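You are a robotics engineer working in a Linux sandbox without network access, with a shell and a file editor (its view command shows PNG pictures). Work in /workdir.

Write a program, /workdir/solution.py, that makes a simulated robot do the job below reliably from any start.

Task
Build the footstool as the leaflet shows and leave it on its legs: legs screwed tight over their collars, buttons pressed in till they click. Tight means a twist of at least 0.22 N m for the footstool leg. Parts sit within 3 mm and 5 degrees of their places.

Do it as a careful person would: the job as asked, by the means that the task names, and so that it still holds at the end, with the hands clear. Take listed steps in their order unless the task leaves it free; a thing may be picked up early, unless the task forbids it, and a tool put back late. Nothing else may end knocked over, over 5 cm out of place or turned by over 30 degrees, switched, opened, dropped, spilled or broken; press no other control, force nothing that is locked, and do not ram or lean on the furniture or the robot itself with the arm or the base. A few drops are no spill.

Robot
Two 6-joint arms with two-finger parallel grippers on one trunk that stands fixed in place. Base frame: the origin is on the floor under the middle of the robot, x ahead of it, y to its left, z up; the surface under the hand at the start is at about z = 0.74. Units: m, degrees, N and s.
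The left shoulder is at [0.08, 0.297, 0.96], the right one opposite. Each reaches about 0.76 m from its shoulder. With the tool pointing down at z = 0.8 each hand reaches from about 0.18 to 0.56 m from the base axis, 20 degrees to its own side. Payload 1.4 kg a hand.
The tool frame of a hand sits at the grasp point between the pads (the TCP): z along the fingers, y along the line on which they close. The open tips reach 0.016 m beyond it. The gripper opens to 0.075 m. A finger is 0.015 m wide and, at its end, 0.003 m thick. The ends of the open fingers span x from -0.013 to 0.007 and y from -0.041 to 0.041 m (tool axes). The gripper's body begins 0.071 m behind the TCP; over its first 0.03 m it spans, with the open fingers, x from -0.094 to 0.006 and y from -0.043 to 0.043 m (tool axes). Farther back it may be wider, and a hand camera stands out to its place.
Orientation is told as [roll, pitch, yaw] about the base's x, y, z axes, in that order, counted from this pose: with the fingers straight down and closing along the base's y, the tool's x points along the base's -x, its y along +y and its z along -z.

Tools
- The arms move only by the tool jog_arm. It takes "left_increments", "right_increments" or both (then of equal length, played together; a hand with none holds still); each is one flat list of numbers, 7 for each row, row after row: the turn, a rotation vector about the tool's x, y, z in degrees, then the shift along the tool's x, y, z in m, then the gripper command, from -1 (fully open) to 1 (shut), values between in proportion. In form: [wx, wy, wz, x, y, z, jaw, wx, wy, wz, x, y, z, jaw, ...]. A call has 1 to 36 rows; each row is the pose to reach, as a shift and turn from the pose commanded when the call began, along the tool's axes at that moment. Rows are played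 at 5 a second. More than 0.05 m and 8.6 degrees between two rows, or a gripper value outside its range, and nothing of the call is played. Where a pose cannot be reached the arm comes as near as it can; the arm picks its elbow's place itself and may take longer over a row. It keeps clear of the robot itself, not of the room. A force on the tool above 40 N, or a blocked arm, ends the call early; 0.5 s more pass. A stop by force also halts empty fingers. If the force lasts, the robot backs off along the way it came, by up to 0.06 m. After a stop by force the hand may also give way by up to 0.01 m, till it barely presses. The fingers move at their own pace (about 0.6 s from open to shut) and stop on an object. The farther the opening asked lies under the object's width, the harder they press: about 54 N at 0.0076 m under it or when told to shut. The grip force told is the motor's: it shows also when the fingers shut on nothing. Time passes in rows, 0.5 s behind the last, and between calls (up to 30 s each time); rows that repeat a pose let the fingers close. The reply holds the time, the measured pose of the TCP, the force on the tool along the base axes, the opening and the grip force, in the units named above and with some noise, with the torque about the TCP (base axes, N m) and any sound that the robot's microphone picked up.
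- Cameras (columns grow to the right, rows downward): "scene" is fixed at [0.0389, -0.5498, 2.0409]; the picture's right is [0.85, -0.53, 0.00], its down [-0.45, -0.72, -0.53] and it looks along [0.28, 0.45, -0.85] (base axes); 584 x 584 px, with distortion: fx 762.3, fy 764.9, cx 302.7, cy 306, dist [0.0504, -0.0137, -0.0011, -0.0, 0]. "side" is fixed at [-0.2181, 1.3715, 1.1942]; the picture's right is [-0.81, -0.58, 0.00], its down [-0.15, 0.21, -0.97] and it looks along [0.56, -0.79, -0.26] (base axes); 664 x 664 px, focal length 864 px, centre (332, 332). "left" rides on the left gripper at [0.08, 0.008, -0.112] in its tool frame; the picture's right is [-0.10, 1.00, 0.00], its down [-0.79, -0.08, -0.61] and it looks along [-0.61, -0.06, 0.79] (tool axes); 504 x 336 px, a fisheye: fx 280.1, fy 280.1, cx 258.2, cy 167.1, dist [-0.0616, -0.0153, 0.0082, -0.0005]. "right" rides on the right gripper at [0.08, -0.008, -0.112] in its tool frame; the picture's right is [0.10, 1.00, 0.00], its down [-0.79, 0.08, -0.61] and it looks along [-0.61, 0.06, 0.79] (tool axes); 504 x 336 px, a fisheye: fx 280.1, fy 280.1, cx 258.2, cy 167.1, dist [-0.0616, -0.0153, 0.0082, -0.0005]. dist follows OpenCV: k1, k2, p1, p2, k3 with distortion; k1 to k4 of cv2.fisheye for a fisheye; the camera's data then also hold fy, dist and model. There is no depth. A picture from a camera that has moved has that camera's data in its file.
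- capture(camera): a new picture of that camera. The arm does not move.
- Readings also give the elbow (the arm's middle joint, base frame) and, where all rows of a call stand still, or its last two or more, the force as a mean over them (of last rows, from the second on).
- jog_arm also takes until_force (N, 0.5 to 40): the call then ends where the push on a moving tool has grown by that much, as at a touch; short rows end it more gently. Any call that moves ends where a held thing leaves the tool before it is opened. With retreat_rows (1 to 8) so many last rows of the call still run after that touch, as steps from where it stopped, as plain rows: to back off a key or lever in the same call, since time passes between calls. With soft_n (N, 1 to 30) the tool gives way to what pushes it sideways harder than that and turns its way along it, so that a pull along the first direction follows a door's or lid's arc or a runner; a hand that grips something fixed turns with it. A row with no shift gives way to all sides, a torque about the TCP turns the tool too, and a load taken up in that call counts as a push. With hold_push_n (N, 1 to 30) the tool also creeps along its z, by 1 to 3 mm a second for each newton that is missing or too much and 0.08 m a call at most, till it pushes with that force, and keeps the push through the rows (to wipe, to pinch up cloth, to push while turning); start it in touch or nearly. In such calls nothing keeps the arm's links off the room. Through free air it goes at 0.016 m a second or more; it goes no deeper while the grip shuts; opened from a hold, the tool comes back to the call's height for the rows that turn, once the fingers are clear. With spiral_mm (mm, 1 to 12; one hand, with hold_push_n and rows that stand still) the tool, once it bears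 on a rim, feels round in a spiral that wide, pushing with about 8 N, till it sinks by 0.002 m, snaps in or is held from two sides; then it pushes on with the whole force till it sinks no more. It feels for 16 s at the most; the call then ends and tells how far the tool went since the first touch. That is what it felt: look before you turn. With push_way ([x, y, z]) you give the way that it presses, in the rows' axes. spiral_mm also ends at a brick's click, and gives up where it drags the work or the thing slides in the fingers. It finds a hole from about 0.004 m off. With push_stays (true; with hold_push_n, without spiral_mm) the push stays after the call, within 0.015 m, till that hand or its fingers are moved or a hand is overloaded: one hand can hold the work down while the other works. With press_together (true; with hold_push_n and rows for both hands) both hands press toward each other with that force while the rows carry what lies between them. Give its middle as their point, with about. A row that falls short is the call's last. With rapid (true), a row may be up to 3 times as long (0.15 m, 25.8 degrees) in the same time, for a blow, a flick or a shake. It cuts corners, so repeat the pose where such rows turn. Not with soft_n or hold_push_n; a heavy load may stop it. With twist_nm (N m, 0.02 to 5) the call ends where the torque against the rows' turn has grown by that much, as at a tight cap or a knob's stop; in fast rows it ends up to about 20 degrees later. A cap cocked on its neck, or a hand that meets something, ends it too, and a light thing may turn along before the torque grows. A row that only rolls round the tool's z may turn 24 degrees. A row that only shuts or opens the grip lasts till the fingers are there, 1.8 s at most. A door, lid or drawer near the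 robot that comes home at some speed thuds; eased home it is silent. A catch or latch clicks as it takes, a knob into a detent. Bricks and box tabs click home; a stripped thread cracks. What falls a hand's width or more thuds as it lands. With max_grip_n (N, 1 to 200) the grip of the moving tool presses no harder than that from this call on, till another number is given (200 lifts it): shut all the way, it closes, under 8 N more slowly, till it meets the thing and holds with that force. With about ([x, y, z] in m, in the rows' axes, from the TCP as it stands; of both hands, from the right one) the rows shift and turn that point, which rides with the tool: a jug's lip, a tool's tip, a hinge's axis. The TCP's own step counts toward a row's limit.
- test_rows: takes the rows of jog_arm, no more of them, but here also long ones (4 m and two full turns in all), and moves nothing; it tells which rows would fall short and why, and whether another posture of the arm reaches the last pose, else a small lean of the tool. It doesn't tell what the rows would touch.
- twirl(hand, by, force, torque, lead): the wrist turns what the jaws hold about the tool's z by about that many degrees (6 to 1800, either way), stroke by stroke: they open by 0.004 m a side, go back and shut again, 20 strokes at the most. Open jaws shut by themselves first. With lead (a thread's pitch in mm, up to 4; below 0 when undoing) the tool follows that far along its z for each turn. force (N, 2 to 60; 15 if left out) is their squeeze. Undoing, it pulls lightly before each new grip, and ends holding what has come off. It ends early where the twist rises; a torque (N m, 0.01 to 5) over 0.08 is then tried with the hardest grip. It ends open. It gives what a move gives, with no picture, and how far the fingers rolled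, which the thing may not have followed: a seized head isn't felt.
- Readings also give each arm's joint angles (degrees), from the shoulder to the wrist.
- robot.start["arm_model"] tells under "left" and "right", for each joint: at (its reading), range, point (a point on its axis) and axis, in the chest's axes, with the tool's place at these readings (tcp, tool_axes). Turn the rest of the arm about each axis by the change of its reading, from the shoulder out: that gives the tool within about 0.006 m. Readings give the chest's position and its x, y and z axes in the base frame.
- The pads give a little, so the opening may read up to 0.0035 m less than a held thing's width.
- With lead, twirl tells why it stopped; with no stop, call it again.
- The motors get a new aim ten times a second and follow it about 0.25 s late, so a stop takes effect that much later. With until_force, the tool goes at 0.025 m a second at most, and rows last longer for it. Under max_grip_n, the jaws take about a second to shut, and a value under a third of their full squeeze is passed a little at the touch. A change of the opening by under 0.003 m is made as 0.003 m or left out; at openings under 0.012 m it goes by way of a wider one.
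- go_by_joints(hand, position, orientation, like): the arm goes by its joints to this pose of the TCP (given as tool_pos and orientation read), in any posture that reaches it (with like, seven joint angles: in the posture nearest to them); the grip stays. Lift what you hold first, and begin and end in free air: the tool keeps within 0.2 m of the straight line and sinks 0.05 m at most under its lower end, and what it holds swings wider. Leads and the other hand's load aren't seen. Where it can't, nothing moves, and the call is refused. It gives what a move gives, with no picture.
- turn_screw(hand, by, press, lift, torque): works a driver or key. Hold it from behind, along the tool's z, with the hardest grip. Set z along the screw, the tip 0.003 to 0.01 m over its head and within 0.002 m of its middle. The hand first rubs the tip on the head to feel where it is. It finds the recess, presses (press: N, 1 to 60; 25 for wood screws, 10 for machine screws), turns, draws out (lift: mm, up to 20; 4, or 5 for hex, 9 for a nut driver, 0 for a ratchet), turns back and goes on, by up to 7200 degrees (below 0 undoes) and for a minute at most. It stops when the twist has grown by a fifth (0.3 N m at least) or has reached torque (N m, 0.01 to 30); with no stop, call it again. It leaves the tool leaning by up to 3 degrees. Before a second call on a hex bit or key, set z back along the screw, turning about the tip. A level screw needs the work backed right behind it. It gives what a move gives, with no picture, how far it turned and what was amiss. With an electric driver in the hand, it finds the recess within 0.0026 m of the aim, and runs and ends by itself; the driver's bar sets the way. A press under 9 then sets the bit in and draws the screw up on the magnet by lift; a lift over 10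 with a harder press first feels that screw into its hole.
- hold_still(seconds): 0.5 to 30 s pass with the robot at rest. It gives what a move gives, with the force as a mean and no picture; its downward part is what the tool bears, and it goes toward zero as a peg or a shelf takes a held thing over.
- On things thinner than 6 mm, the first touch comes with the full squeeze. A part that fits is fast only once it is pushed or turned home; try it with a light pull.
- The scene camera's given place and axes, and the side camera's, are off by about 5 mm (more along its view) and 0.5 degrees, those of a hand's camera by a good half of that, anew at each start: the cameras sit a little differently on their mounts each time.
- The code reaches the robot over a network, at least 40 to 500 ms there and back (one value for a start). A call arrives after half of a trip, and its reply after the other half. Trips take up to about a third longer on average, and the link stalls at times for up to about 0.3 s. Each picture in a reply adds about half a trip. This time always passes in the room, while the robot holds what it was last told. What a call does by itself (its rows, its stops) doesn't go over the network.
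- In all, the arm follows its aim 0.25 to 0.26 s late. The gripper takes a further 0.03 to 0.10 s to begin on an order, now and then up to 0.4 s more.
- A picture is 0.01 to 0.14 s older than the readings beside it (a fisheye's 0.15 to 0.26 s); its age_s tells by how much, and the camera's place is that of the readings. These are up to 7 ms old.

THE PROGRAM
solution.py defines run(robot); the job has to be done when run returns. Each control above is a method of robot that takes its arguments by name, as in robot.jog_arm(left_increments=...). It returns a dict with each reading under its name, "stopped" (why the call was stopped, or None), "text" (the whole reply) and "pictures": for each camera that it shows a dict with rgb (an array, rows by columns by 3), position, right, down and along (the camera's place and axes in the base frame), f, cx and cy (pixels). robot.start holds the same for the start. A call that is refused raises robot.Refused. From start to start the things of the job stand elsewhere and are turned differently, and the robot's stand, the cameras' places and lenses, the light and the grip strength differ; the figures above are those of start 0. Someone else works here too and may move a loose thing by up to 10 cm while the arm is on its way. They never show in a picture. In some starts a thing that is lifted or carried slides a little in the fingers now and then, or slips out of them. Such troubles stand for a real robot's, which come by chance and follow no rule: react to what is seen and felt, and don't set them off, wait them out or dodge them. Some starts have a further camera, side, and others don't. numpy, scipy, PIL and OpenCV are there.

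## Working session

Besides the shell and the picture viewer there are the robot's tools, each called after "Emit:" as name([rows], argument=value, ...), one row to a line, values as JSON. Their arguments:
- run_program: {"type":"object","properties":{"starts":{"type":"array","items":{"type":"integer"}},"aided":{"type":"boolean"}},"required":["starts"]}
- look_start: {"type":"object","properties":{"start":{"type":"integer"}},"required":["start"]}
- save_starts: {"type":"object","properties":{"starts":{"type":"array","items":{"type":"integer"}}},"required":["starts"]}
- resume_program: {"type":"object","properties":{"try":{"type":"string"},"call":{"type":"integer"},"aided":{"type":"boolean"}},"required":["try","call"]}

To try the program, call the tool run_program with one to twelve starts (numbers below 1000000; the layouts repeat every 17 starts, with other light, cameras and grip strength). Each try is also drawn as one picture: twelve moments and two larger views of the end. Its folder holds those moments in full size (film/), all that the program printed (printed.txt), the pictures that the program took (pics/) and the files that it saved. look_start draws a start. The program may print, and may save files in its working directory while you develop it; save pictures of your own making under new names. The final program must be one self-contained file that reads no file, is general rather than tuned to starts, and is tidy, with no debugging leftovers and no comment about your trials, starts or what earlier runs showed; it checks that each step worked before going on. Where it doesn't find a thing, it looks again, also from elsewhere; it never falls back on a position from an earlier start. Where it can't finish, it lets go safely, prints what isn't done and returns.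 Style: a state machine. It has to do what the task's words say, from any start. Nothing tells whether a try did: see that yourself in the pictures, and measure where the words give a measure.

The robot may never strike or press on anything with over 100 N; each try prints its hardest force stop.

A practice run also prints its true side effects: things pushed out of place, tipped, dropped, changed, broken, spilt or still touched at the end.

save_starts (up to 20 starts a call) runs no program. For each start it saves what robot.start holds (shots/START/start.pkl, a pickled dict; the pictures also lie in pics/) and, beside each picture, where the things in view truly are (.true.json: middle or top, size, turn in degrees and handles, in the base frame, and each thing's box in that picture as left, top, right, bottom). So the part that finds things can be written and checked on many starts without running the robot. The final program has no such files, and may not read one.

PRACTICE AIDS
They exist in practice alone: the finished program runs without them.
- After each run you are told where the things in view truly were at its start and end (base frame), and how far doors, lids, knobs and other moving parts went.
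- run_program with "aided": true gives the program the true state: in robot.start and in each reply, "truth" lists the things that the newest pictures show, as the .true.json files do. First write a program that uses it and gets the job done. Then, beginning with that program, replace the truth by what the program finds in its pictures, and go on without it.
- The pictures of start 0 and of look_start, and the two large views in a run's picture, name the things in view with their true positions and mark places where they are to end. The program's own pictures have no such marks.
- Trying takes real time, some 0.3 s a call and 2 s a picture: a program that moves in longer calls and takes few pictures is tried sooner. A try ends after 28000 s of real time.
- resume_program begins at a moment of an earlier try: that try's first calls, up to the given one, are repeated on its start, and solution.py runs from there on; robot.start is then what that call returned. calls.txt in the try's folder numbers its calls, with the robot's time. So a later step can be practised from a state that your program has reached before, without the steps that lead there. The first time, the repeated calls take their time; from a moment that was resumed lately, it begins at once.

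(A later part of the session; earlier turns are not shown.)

```bash
cd /workdir; ls; ls dev dev/src; wc -l dev/src/*.py; cat dev/build.sh; cat dev/cfg.py
```

```text
dev
log.txt
pics
runs
shots
solution.py
start0
view
dev:
an1.py
an2.py
an3.py
an4.py
ba1.pkl
ba4.pkl
ba5.pkl
ba9.pkl
build.sh
cam.py
cfg.py
dims.py
ed.py
fake.py
jobs
jobs.py
keep.pkl
kin.py
lib.py
m.py
mont.py
mosaic.py
off.py
src
state_button.pkl
state_leg.pkl
state_s11.pkl
state_s23.pkl
state_tight.pkl
state_tw0.pkl
state_tw1.pkl
state_tw2.pkl
state_tw3.pkl
state_tw4.pkl
state_wedge.pkl
t1.py
t2.py
t3.py
t_common.py
t_dev.py
t_pad.py
t_survey.py
tdet.py
tflip.py
tmp.py
tmp2.py
truth.py
x_body.py
x_fine.py

dev/src:
00_head.py
05_parts.py
10_view.py
20_belief.py
25_trace.py
30_world.py
35_search.py
40_arm.py
50_plan.py
55_scout.py
60_handle.py
65_screw.py
70_turn.py
90_job.py
   261 dev/src/00_head.py
   255 dev/src/05_parts.py
   154 dev/src/10_view.py
   199 dev/src/20_belief.py
   144 dev/src/25_trace.py
   131 dev/src/30_world.py
   178 dev/src/35_search.py
   191 dev/src/40_arm.py
   138 dev/src/50_plan.py
   146 dev/src/55_scout.py
   345 dev/src/60_handle.py
   112 dev/src/65_screw.py
   129 dev/src/70_turn.py
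   166 dev/src/90_job.py
  2549 total
#!/bin/bash
cd /workdir/dev; cat src/*.py > lib.py; cat lib.py "$@" > ../solution.py; python -m pyflakes ../solution.py 2>/dev/null; cd ..; python -c "import solution"
runs=['018']; until='turn_over'; limit=300
```

```bash
cd /workdir/dev; cat src/00_head.py src/05_parts.py
```

```text
"""Builds the buttoned footstool: collars, legs, turn over, slats, pad, buttons.

Poses are 4 x 4 matrices in the base frame. A hand's frame sits at the grasp point
and equals the base's axes when the fingers point down: x away from its camera,
y along the line on which the fingers close, z toward the wrist.
"""
import os
from typing import NamedTuple

os.environ.setdefault("OMP_NUM_THREADS", "1")
os.environ.setdefault("OPENBLAS_NUM_THREADS", "1")

import cv2
import numpy as np
from scipy.sparse.csgraph import dijkstra
from scipy.spatial.distance import cdist
from scipy.spatial.transform import Rotation

cv2.setNumThreads(1)

DEG = np.pi / 180
MM = 1e-3
TABLE = 0.74
OPEN = 0.075
X, Y, Z = np.eye(3)


class Trouble(Exception):
    """A step did not work out; the job looks again and goes on from what it sees."""


# ---------------------------------------------------------------- geometry

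def turn(axis, angle):
    """Rotation matrices about the x, y or z axis (0, 1, 2) for one angle or many."""
    c, s = np.cos(angle), np.sin(angle)
    i, j = (axis + 1) % 3, (axis + 2) % 3
    R = np.zeros(np.shape(angle) + (3, 3))
    R[..., axis, axis] = 1
    R[..., i, i] = R[..., j, j] = c
    R[..., j, i], R[..., i, j] = s, -s
    return R


def rx(angle):
    return turn(0, angle)


def ry(angle):
    return turn(1, angle)


def rz(angle):
    return turn(2, angle)


def rot(vector):
    return cv2.Rodrigues(np.array(vector, float))[0]


def rotvec(R):
    return Rotation.from_matrix(R).as_rotvec()


def norm(v):
    return np.sqrt(np.sum(np.square(v), -1))


def unit(v):
    return v / (norm(v)[..., None] + 1e-12)


def cross(a, b):
    a, b = np.asarray(a), np.asarray(b)
    return a[..., [1, 2, 0]] * b[..., [2, 0, 1]] - a[..., [2, 0, 1]] * b[..., [1, 2, 0]]


def wrap(angle, period=2 * np.pi):
    return (angle + period / 2) % period - period / 2


def pose(p=(0, 0, 0), R=np.eye(3)):
    T = np.zeros(np.broadcast_shapes(np.shape(p)[:-1], np.shape(R)[:-2]) + (4, 4))
    T[..., :3, :3], T[..., :3, 3], T[..., 3, 3] = R, p, 1
    return T


def inv(T):
    return np.linalg.inv(T)


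def carry(T, points):
    """Points of a frame, seen from outside it."""
    return np.asarray(points, float) @ T[:3, :3].T + T[:3, 3]


def shifted(T, by):
    return pose(T[..., :3, 3] + by, T[..., :3, :3])


def moved(T, twist):
    """The pose shifted by twist[:3] and turned about its own origin by twist[3:]."""
    return pose(T[:3, 3] + twist[:3], rot(twist[3:]) @ T[:3, :3])


def gap(A, B):
    """The twist that takes pose A to pose B."""
    return np.r_[B[:3, 3] - A[:3, 3], rotvec(B[:3, :3] @ A[:3, :3].T)]


def lever(arm):
    """Matrix that refers a twist to a point that lies this far from its own."""
    A = np.eye(6)
    A[:3, 3:] = cross(np.eye(3), arm).T
    return A


def heading(T):
    return np.arctan2(T[1, 0], T[0, 0])


def lean(T):
    return np.arccos(np.clip(T[..., 2, 2], -1, 1))


# ---------------------------------------------------------------- the arms as drawn

SIDE = {"left": 1.0, "right": -1.0}
ROOT = {name: np.array([0.06, 0.3 * sign, 0.96]) for name, sign in SIDE.items()}
LINKS = np.array([[0.02, 0, 0], [0, 0, 0.264], [0.245, 0, 0.06], [0, 0, -0.074],
                  [0, 0, 0], [-0.044, 0, -0.1663]])
JOINT_AXES = (2, 1, 1, 1, 0, 2)
JOINT_LOW = np.array([-140, -80, -66, -172, -83, -113]) * DEG
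JOINT_HIGH = np.array([140, 113, 78, -5, 83, 113]) * DEG
TOOL_AXES = np.array([-1.0, 1.0, -1.0])


def chain(side, q):
    """Hand pose, and each joint's place, axis and link rotation, for one posture or many."""
    q = np.asarray(q, float)
    p = np.broadcast_to(ROOT[side], q.shape[:-1] + (3,))
    R = np.eye(3)
    places, axes, links = [], [], []
    for j, axis in enumerate(JOINT_AXES):
        R = R @ turn(axis, q[..., j])
        places.append(p)
        axes.append(R[..., axis])
        links.append(R)
        p = p + R @ LINKS[j]
    return pose(p, R), np.stack(places, -2), np.stack(axes, -2), np.stack(links, -3)


def forward(side, q):
    return chain(side, q)[0]


def jacobian(side, q, point=None):
    T, places, axes, _ = chain(side, q)
    point = T[:3, 3] if point is None else point
    return np.vstack([cross(axes, point - places).T, axes.T])


def inverse(side, T):
    """Elbow-up joint angles for one hand pose or many; NaN where it is too far."""
    R = T[..., :3, :3]
    w = T[..., :3, 3] - R @ LINKS[5] - ROOT[side]
    swing = np.arctan2(w[..., 1], w[..., 0])
    M = rz(-swing) @ R
    pitch = np.arctan2(M[..., 0, 2], M[..., 2, 2])
    out = np.hypot(w[..., 0], w[..., 1]) - LINKS[0, 0] - LINKS[3, 2] * np.sin(pitch)
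    up = w[..., 2] - LINKS[3, 2] * np.cos(pitch)
    upper, fore = norm(LINKS[1]), norm(LINKS[2])
    k = (out ** 2 + up ** 2 - upper ** 2 - fore ** 2) / (2 * upper * fore)
    bend = np.arccos(np.where(np.abs(k) <= 1, k, np.nan))
    shoulder = np.arctan2(out, up) - np.arctan2(fore * np.sin(bend), upper + fore * k)
    elbow = bend - np.arctan2(LINKS[2, 0], LINKS[2, 2])
    return np.stack([swing, shoulder, elbow, pitch - shoulder - elbow,
                     np.arcsin(np.clip(-M[..., 1, 2], -1, 1)),
                     np.arctan2(M[..., 1, 0], M[..., 1, 1])], -1)


def joint_room(q):
    """How far a posture keeps from the nearest joint limit; below zero if out of reach."""
    # Near its straight end the elbow turns far for a little more reach.
    return np.nan_to_num(np.minimum((q - JOINT_LOW) * [1, 1, 0.4, 1, 1, 1], JOINT_HIGH - q).min(-1), nan=-1.0)


def weight_torques(side, q):
    """Roughly what the arm's own weight puts on each joint, in N m."""
    T, p, axes, _ = chain(side, q)
    torque = np.zeros(6)
    for mass, centre, joints in ((1.5, (p[1] + p[2]) / 2, 2), (1.0, (p[2] + p[3]) / 2, 3),
                                 (0.45, (p[3] + p[4]) / 2, 4), (0.4, p[4], 5),
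                                 (0.7, p[4] - 0.07 * T[:3, 2], 6)):
        moment = cross(centre - p[:joints], -9.81 * mass * Z)
        torque[:joints] += np.sum(moment * axes[:joints], 1)
    return torque


# ---------------------------------------------------------------- the arms as they are

class Errors:
    """How an arm and its camera differ from their readings: values found from pictures."""

    ZERO, FLEX, PLAY, HANG = slice(0, 6), slice(6, 12), slice(12, 18), slice(18, 24)
    STRAY, STAND, MOUNT = slice(24, 30), slice(30, 36), slice(36, 42)
    SIZE = 42
    USUAL = np.r_[np.zeros(6), 0, 0.05, 0, 0.5, 0.78, 0, -0.12, -0.06, -0.04, -0.03, -0.05, -0.09,
                  0, 0, 0, 0.12, 0.27, 0, np.zeros(6), 0, 0, 0, 0, -0.8, 0, np.zeros(6)] * DEG
    SPREAD = np.r_[np.r_[0.5, 0.6, 1.1, 3.2, 2.2, 2.5, 0.001, 0.05, 0.1, 0.25, 0.2, 0.001, [0.05] * 6,
                         0.001, 0.04, 0.001, 0.1, 0.12, 0.001,
                         0.06, 0.06, 0.06, 0.1, 0.12, 0.15] * DEG,
                   [30 * MM] * 3, np.r_[0.25, 0.45, 0.1] * DEG,
                   [2.5 * MM] * 3, [0.3 * DEG] * 3]

    def __init__(self, side, mount):
        self.side = side
        self.drawn_mount = mount
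        self.values, self.spread = self.USUAL.copy(), self.SPREAD.copy()
        self.last_seen = np.zeros(6)

    def correct(self, step):
        self.values = self.values + step

    def joint_effects(self, q, slack, load):
        torque = weight_torques(self.side, q) + load
        return np.hstack([np.eye(6), np.diag(torque), np.diag(slack),
                          np.diag(np.tanh(torque / 0.15)), np.eye(6)])

    def stand(self):
        root = pose(ROOT[self.side])
        return moved(root, self.values[self.STAND]) @ inv(root)

    def mount(self):
        return moved(self.drawn_mount, self.values[self.MOUNT])

    def joints(self, q, slack, load=0.0):
        return q + self.joint_effects(q, slack, load) @ self.values[:30]

    def readings(self, posture, slack, load):
        q = posture - self.values[self.ZERO]
        return q + posture - self.joints(q, slack, load)

    def hand(self, q, slack, load=0.0):
        return self.stand() @ forward(self.side, self.joints(q, slack, load))

    def camera(self, q, slack, load=0.0):
        """The camera's pose, and the twist that each value gives it."""
        hand = self.hand(q, slack, load)
        camera = hand @ self.mount()
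        eye = camera[:3, 3]
        effects = np.hstack([jacobian(self.side, self.joints(q, slack, load), eye)
                             @ self.joint_effects(q, slack, load),
                             lever(eye - ROOT[self.side]), np.kron(np.eye(2), hand[:3, :3])])
        return camera, effects

    def hand_effects(self, point, *posture):
        """The twist about a point that each value gives the hand."""
        camera, effects = self.camera(*posture)
        effects[:, self.MOUNT] = 0
        return lever(point - camera[:3, 3]) @ effects


# ---------------------------------------------------------------- the parts

class Solid:
    """A convex body, given by its faces and a ball that holds it."""

    def __init__(self, corners, normals):
        self.corners = np.asarray(corners, float)
        self.normals = unit(np.asarray(normals, float))
        self.levels = (self.corners @ self.normals.T).max(0)
        self.middle = self.corners.mean(0)
        self.radius = norm(self.corners - self.middle).max()

    def distance(self, P):
        return (P @ self.normals.T - self.levels).max(-1)

    def hides(self, eye, P, margin):
        """Whether the lines from the eye to the points pass through the body."""
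        start = self.normals @ eye - self.levels - margin
        slope = (P - eye) @ self.normals.T
        at = -start / np.where(np.abs(slope) < 1e-9, 1e-9, slope)
        enter = np.where(slope <= -1e-9, at, 0).max(-1)
        leave = np.where(slope > -1e-9, at, 1).min(-1)
        return np.maximum(enter, 0) < np.minimum(leave, 1 - (2 * MM + 3 * max(margin, 0)) / norm(P - eye))


def ring(count):
    angle = (np.arange(count) + 0.5) * 2 * np.pi / count
    return np.stack([np.cos(angle), np.sin(angle), np.zeros(count)], 1)


def grid(xs, ys, zs):
    return np.stack(np.meshgrid(xs, ys, zs, indexing="ij"), -1).reshape(-1, 3).astype(float)


def block(xs, ys, zs):
    ways = grid([-1, 0, 1], [-1, 0, 1], [-1, 0, 1])
    return Solid(grid(xs, ys, zs), ways[norm(ways) > 0])


def cone(low, high, r_low, r_high, at=(0, 0, 0)):
    round_ = ring(20)
    return Solid(np.vstack([round_ * r_low + low * Z, round_ * r_high + high * Z]) + at,
                 np.vstack([round_ + Z * (r_low - r_high) / (high - low), Z, -Z]))


def edge(points, face, other_face, rounding=0.0):
    """Points of an edge, a row each: place, the normals of the two faces, radius of rounding."""
    points = np.asarray(points, float)
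    return np.hstack([points, np.broadcast_to(face, points.shape),
                      np.broadcast_to(other_face, points.shape), np.full((len(points), 1), rounding)])


def straight(a, b, face, other_face, rounding=0.0, step=0.007):
    count = max(2, int(norm(np.subtract(b, a)) / step))
    return edge(np.linspace(a, b, 2 * count + 1)[1::2], face, other_face, rounding)


def rim(radius, z, face, count=40, rounding=0.0):
    return edge(ring(count) * radius + z * Z, face, ring(count), rounding)


def block_edges(xs, ys, zs, rounding=0.0, step=0.007):
    ends = np.array([xs, ys, zs]) + [rounding, -rounding]
    rows = []
    for i, j, k in ((0, 1, 2), (1, 2, 0), (2, 0, 1)):
        for m, n in np.ndindex(2, 2):
            line = np.zeros((2, 3))
            line[:, i], line[:, j], line[:, k] = ends[i], ends[j, m], ends[k, n]
            rows.append(straight(*line, np.eye(3)[j] * (2 * m - 1), np.eye(3)[k] * (2 * n - 1),
                                 rounding, step))
    return np.vstack(rows)


class Shape:
    """What a kind of part looks like and what room it takes."""

    def __init__(self, name, colour, solids, edges, holes=(), hole_radius=0.0, taper=None, blurred=None):
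        self.name, self.colour, self.solids, self.edges = name, colour, solids, np.vstack(edges)
        self.holes, self.hole_radius = np.array(holes, float).reshape(-1, 3), hole_radius
        self.taper, self.blurred = taper, blurred
        self.corners = np.vstack([solid.corners for solid in solids])
        self.radius = norm(self.corners).max()
        self.foot = self.corners[:, 2].min() * Z
        self.skin = self.skin_points()

    def skin_points(self):
        """A few points along the edges and sides, to stand for the part while it is carried."""
        P, a, b, rounding = np.split(self.edges, [3, 6, 9], 1)
        P = P + (a + b) * rounding
        if self.taper:
            low, high, r_low, r_high = self.taper
            return np.vstack(np.linspace(ring(8) * r_low + low * Z, ring(8) * r_high + high * Z, 6))
        return P[::3]

    def distance(self, P):
        return np.min([solid.distance(P) for solid in self.solids], 0)

    def outline(self, eye):
        """The edge points that face an eye, the way across each edge, and which lie on the contour."""
        # Where a disc's side is only a few pixels wide, the disc looks thinner than it is.
        thin = self.blurred and norm(eye[:2]) / norm(eye) ** 2 < 3.0
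        P, a, b, rounding = np.split(np.vstack(self.blurred) if thin else self.edges, [3, 6, 9], 1)
        sight = unit(eye - P)
        front_a, front_b = np.sum(a * sight, 1), np.sum(b * sight, 1)
        contour = (front_a > 0) != (front_b > 0)
        crease = (np.minimum(front_a, front_b) > 0.2) & (rounding[:, 0] < 1.5 * MM)
        out = unit(cross(cross(a, b), sight))
        out *= np.sign(np.sum(out * (a + b), 1))[:, None]
        shown = contour | crease
        P = P + np.where(contour[:, None], out, unit(a + b)) * rounding
        P, out, contour = P[shown], out[shown], contour[shown]
        if self.taper:
            low, high, r_low, r_high = self.taper
            slope = (r_high - r_low) / (high - low)
            k = (r_low + slope * (eye[2] - low)) / (norm(eye[:2]) + 1e-9)
            if abs(k) < 0.9:
                z = np.linspace(low, high, 41)[1::2, None]
                for angle in np.arctan2(eye[1], eye[0]) + np.arccos(k) * np.array([1, -1]):
                    way = rz(angle)[:, 0]
                    P = np.vstack([P, way * (r_low + slope * (z - low)) + z * Z])
                    out = np.vstack([out, np.tile(unit(way - slope * Z), (len(z), 1))])
                    contour = np.r_[contour, np.ones(len(z), bool)]
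        return P, out, contour


class Assembly(Shape):
    """A shape with others fixed to it, each at its pose."""

    def __init__(self, name, main, pieces):
        self.pieces = [(main, np.eye(4))] + pieces
        solids = [Solid(carry(T, solid.corners), solid.normals @ T[:3, :3].T)
                  for shape, T in self.pieces for solid in shape.solids if solid.radius > 0.02]
        super().__init__(name, main.colour, solids, [main.edges], main.holes, main.hole_radius)

    def skin_points(self):
        return np.vstack([carry(T, shape.skin) for shape, T in self.pieces])[::2]

    def outline(self, eye):
        rows = []
        for shape, T in self.pieces:
            P, out, contour = shape.outline(carry(inv(T), eye))
            rows.append((carry(T, P), out @ T[:3, :3].T, contour))
        return [np.concatenate(column) for column in zip(*rows)]


def both(half):
    return [-half, half]


# The frame's own z points up when the stool stands on its legs.
FRAME_HALF = 0.0125
BOLT_LENGTH = 0.02
BOLTS = grid(both(0.118), both(0.078), [-FRAME_HALF])
NOTCH_X, NOTCH_HALF, NOTCH_END, NOTCH_FLOOR = 0.05, 0.0205, 0.0805, 0.0005


def frame_shape():
    thick, bevel = both(FRAME_HALF), 0.8 * MM
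    x, y, z = 0.1 + bevel, 0.06 + bevel, FRAME_HALF - bevel
    solids = [block([s * 0.1, s * 0.14], both(0.1), thick) for s in (1, -1)]
    solids += [block(both(0.14), [s * 0.06, s * 0.1], thick) for s in (1, -1)]
    edges = [block_edges(both(0.14), both(0.1), thick, bevel, 0.005)]
    inner, outer = NOTCH_X - NOTCH_HALF, NOTCH_X + NOTCH_HALF
    for s in (1, -1):
        edges.append(straight([-0.1, s * y, -z], [0.1, s * y, -z], -Z, -s * Y, bevel))
        for up in (1, -1):
            edges.append(straight([s * x, -0.06, up * z], [s * x, 0.06, up * z], up * Z, -s * X, bevel))
        for a, b in ((-0.1, -outer), (-inner, inner), (outer, 0.1)):
            edges.append(straight([a, s * y, z], [b, s * y, z], Z, -s * Y, bevel))
    solids += [cone(-BOLT_LENGTH, 0, 0.004, 0.004, bolt) for bolt in BOLTS]
    return Shape("frame", "wood", solids, edges)


def slab(name, colour, x, y, z, rounding, **more):
    return Shape(name, colour, [block(both(x), both(y), both(z))],
                 [block_edges(both(x), both(y), both(z), rounding)], **more)


FRAME = frame_shape()
SLAT = slab("slat", "wood", 0.02, 0.08, 0.0055, 1.2 * MM)
PAD = slab("pad", "yellow", 0.1495, 0.11, 0.0235, 0.005, hole_radius=0.0045,
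           holes=grid(np.linspace(-0.095, 0.095, 4), both(0.04), [0.0235]))
RACK = slab("button rack", "walnut", 0.0512, 0.0997, 0.009, 1.2 * MM)
COLLAR = Shape("collar", "brass", [cone(-0.004, 0.004, 0.021, 0.021)],
               [rim(0.0211, 0.004, Z), rim(0.0211, -0.004, -Z)],
               blurred=[rim(0.0211, 0.004, Z), rim(0.0211, 0.004, -Z)])
LEG = Shape("leg", "wood", [cone(-0.065, 0.065, 0.02, 0.0125)],
            [rim(0.0168, -0.062, -Z, 28, 0.003), rim(0.0095, 0.0623, Z, 28, 0.003)],
            taper=(-0.065, 0.065, 0.02, 0.0125))
BUTTON = Shape("button", "yellow", [cone(-0.004, 0.004, 0.013, 0.013), cone(-0.018, 0, 0.003, 0.003)],
               [rim(0.0125, 0.0035, Z, 40, 0.0005), rim(0.0125, -0.0035, -Z, 40, 0.0005)],
               blurred=[rim(0.0111, 0.0, Z, 40, 0.002), rim(0.0109, -0.002, -Z, 40, 0.002)])
SEATS = {COLLAR: pose(BOLTS - 0.004 * Z, rx(np.pi)),
         LEG: pose(BOLTS - 0.073 * Z, rx(np.pi)),
         SLAT: pose(grid(both(NOTCH_X), [0], [NOTCH_FLOOR + 0.0055])),
         PAD: pose([(FRAME_HALF + 0.0235) * Z]),
         BUTTON: pose(PAD.holes + 0.007 * Z)}
STOOL = Assembly("stool", FRAME, [(LEG, seat) for seat in SEATS[LEG]])


class Part:
    """A thing on the table. Its pose is its own, or counted from the part or hand that bears it."""

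    def __init__(self, shape, T):
        self.shape, self.local, self.bearer = shape, T, None
        self.misses = self.mishaps = 0
        self.fast, self.turned = False, 0.0

    def base(self):
        return np.eye(4) if self.bearer is None else self.bearer.pose

    @property
    def pose(self):
        return self.base() @ self.local

    @property
    def place(self):
        return self.pose[:3, 3]

    def correct(self, step):
        if step.any():
            self.local = moved(self.local, step)

    def __repr__(self):
        return f"{self.shape.name} at {np.round(self.place, 3).tolist()}"


# ---------------------------------------------------------------- the gripper as its camera sees it

# In mm, for the left hand fully open; the right hand is its mirror image.
FINGER_LINES = (
    (-1, [[-7.5, -37.5, -13.1], [-1.3, -37.5, -16.5], [8.5, -37.5, -10.8], [19, -37.5, 2.7],
          [27.4, -37.5, 14.8], [46, -37.5, 43.8]]),
    (-1, [[-7, -39.7, -14.1], [-7, -44.5, 12.2], [-7, -62.2, 56.4], [-7, -62.1, 61.8], [42.9, -61.1, 63]]),
    (1, [[-8.2, 37.5, -11.2], [-0.4, 37.5, -14.7], [10, 37.5, -9], [25.8, 37.5, 9], [36.1, 37.5, 33.8]]),
    (1, [[-7, 40, -13.1], [-7, 45, 12.8], [-7, 60.2, 50.6], [-7, 60.4, 71.1], [47.5, 65.6, 67]]),
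    (1, [[-7, 24.7, 64.2], [-7, 5.7, 64.3], [-7, 3, 65.3]]),
    (0, [[-0.2, -37, 71.1], [-0.8, -21.1, 71.1], [0.7, 1.4, 71.1]]))
GRIPPER_PATCHES = (
    (-1, FINGER_LINES[0][1] + [[60, -37.5, 66]] + FINGER_LINES[1][1][::-1]),
    (-1, [[-13.8, -37.5, 66.9], [-7.5, -37.5, -13.1]] + FINGER_LINES[1][1]),
    (1, FINGER_LINES[2][1] + [[60, 37.5, 66]] + FINGER_LINES[3][1][::-1]),
    (1, [[-16.9, 37.5, 71.2], [-8.2, 37.5, -11.2]] + FINGER_LINES[3][1]),
    (1, [[-7, 2.5, 64], [-7, 60, 64], [20, 60, 80], [20, 2.5, 80]]),
    (0, [[-1, -40, 71], [-1, 50, 71], [20, 72, 100], [20, 72, 130], [20, -60, 130], [20, -60, 100]]))


def on_gripper(side, opening, finger, corners, step, closed=False):
    """Points along a line on the gripper, in the hand's frame."""
    corners = np.array(corners + corners[:1] * closed) * MM
    points = np.vstack([np.linspace(a, b, int(norm(b - a) / step) + 1, endpoint=False)
                        for a, b in zip(corners, corners[1:])] + [corners[-1]])
    return (points + Y * finger * (opening - OPEN) / 2) * [1, SIDE[side], 1]
```

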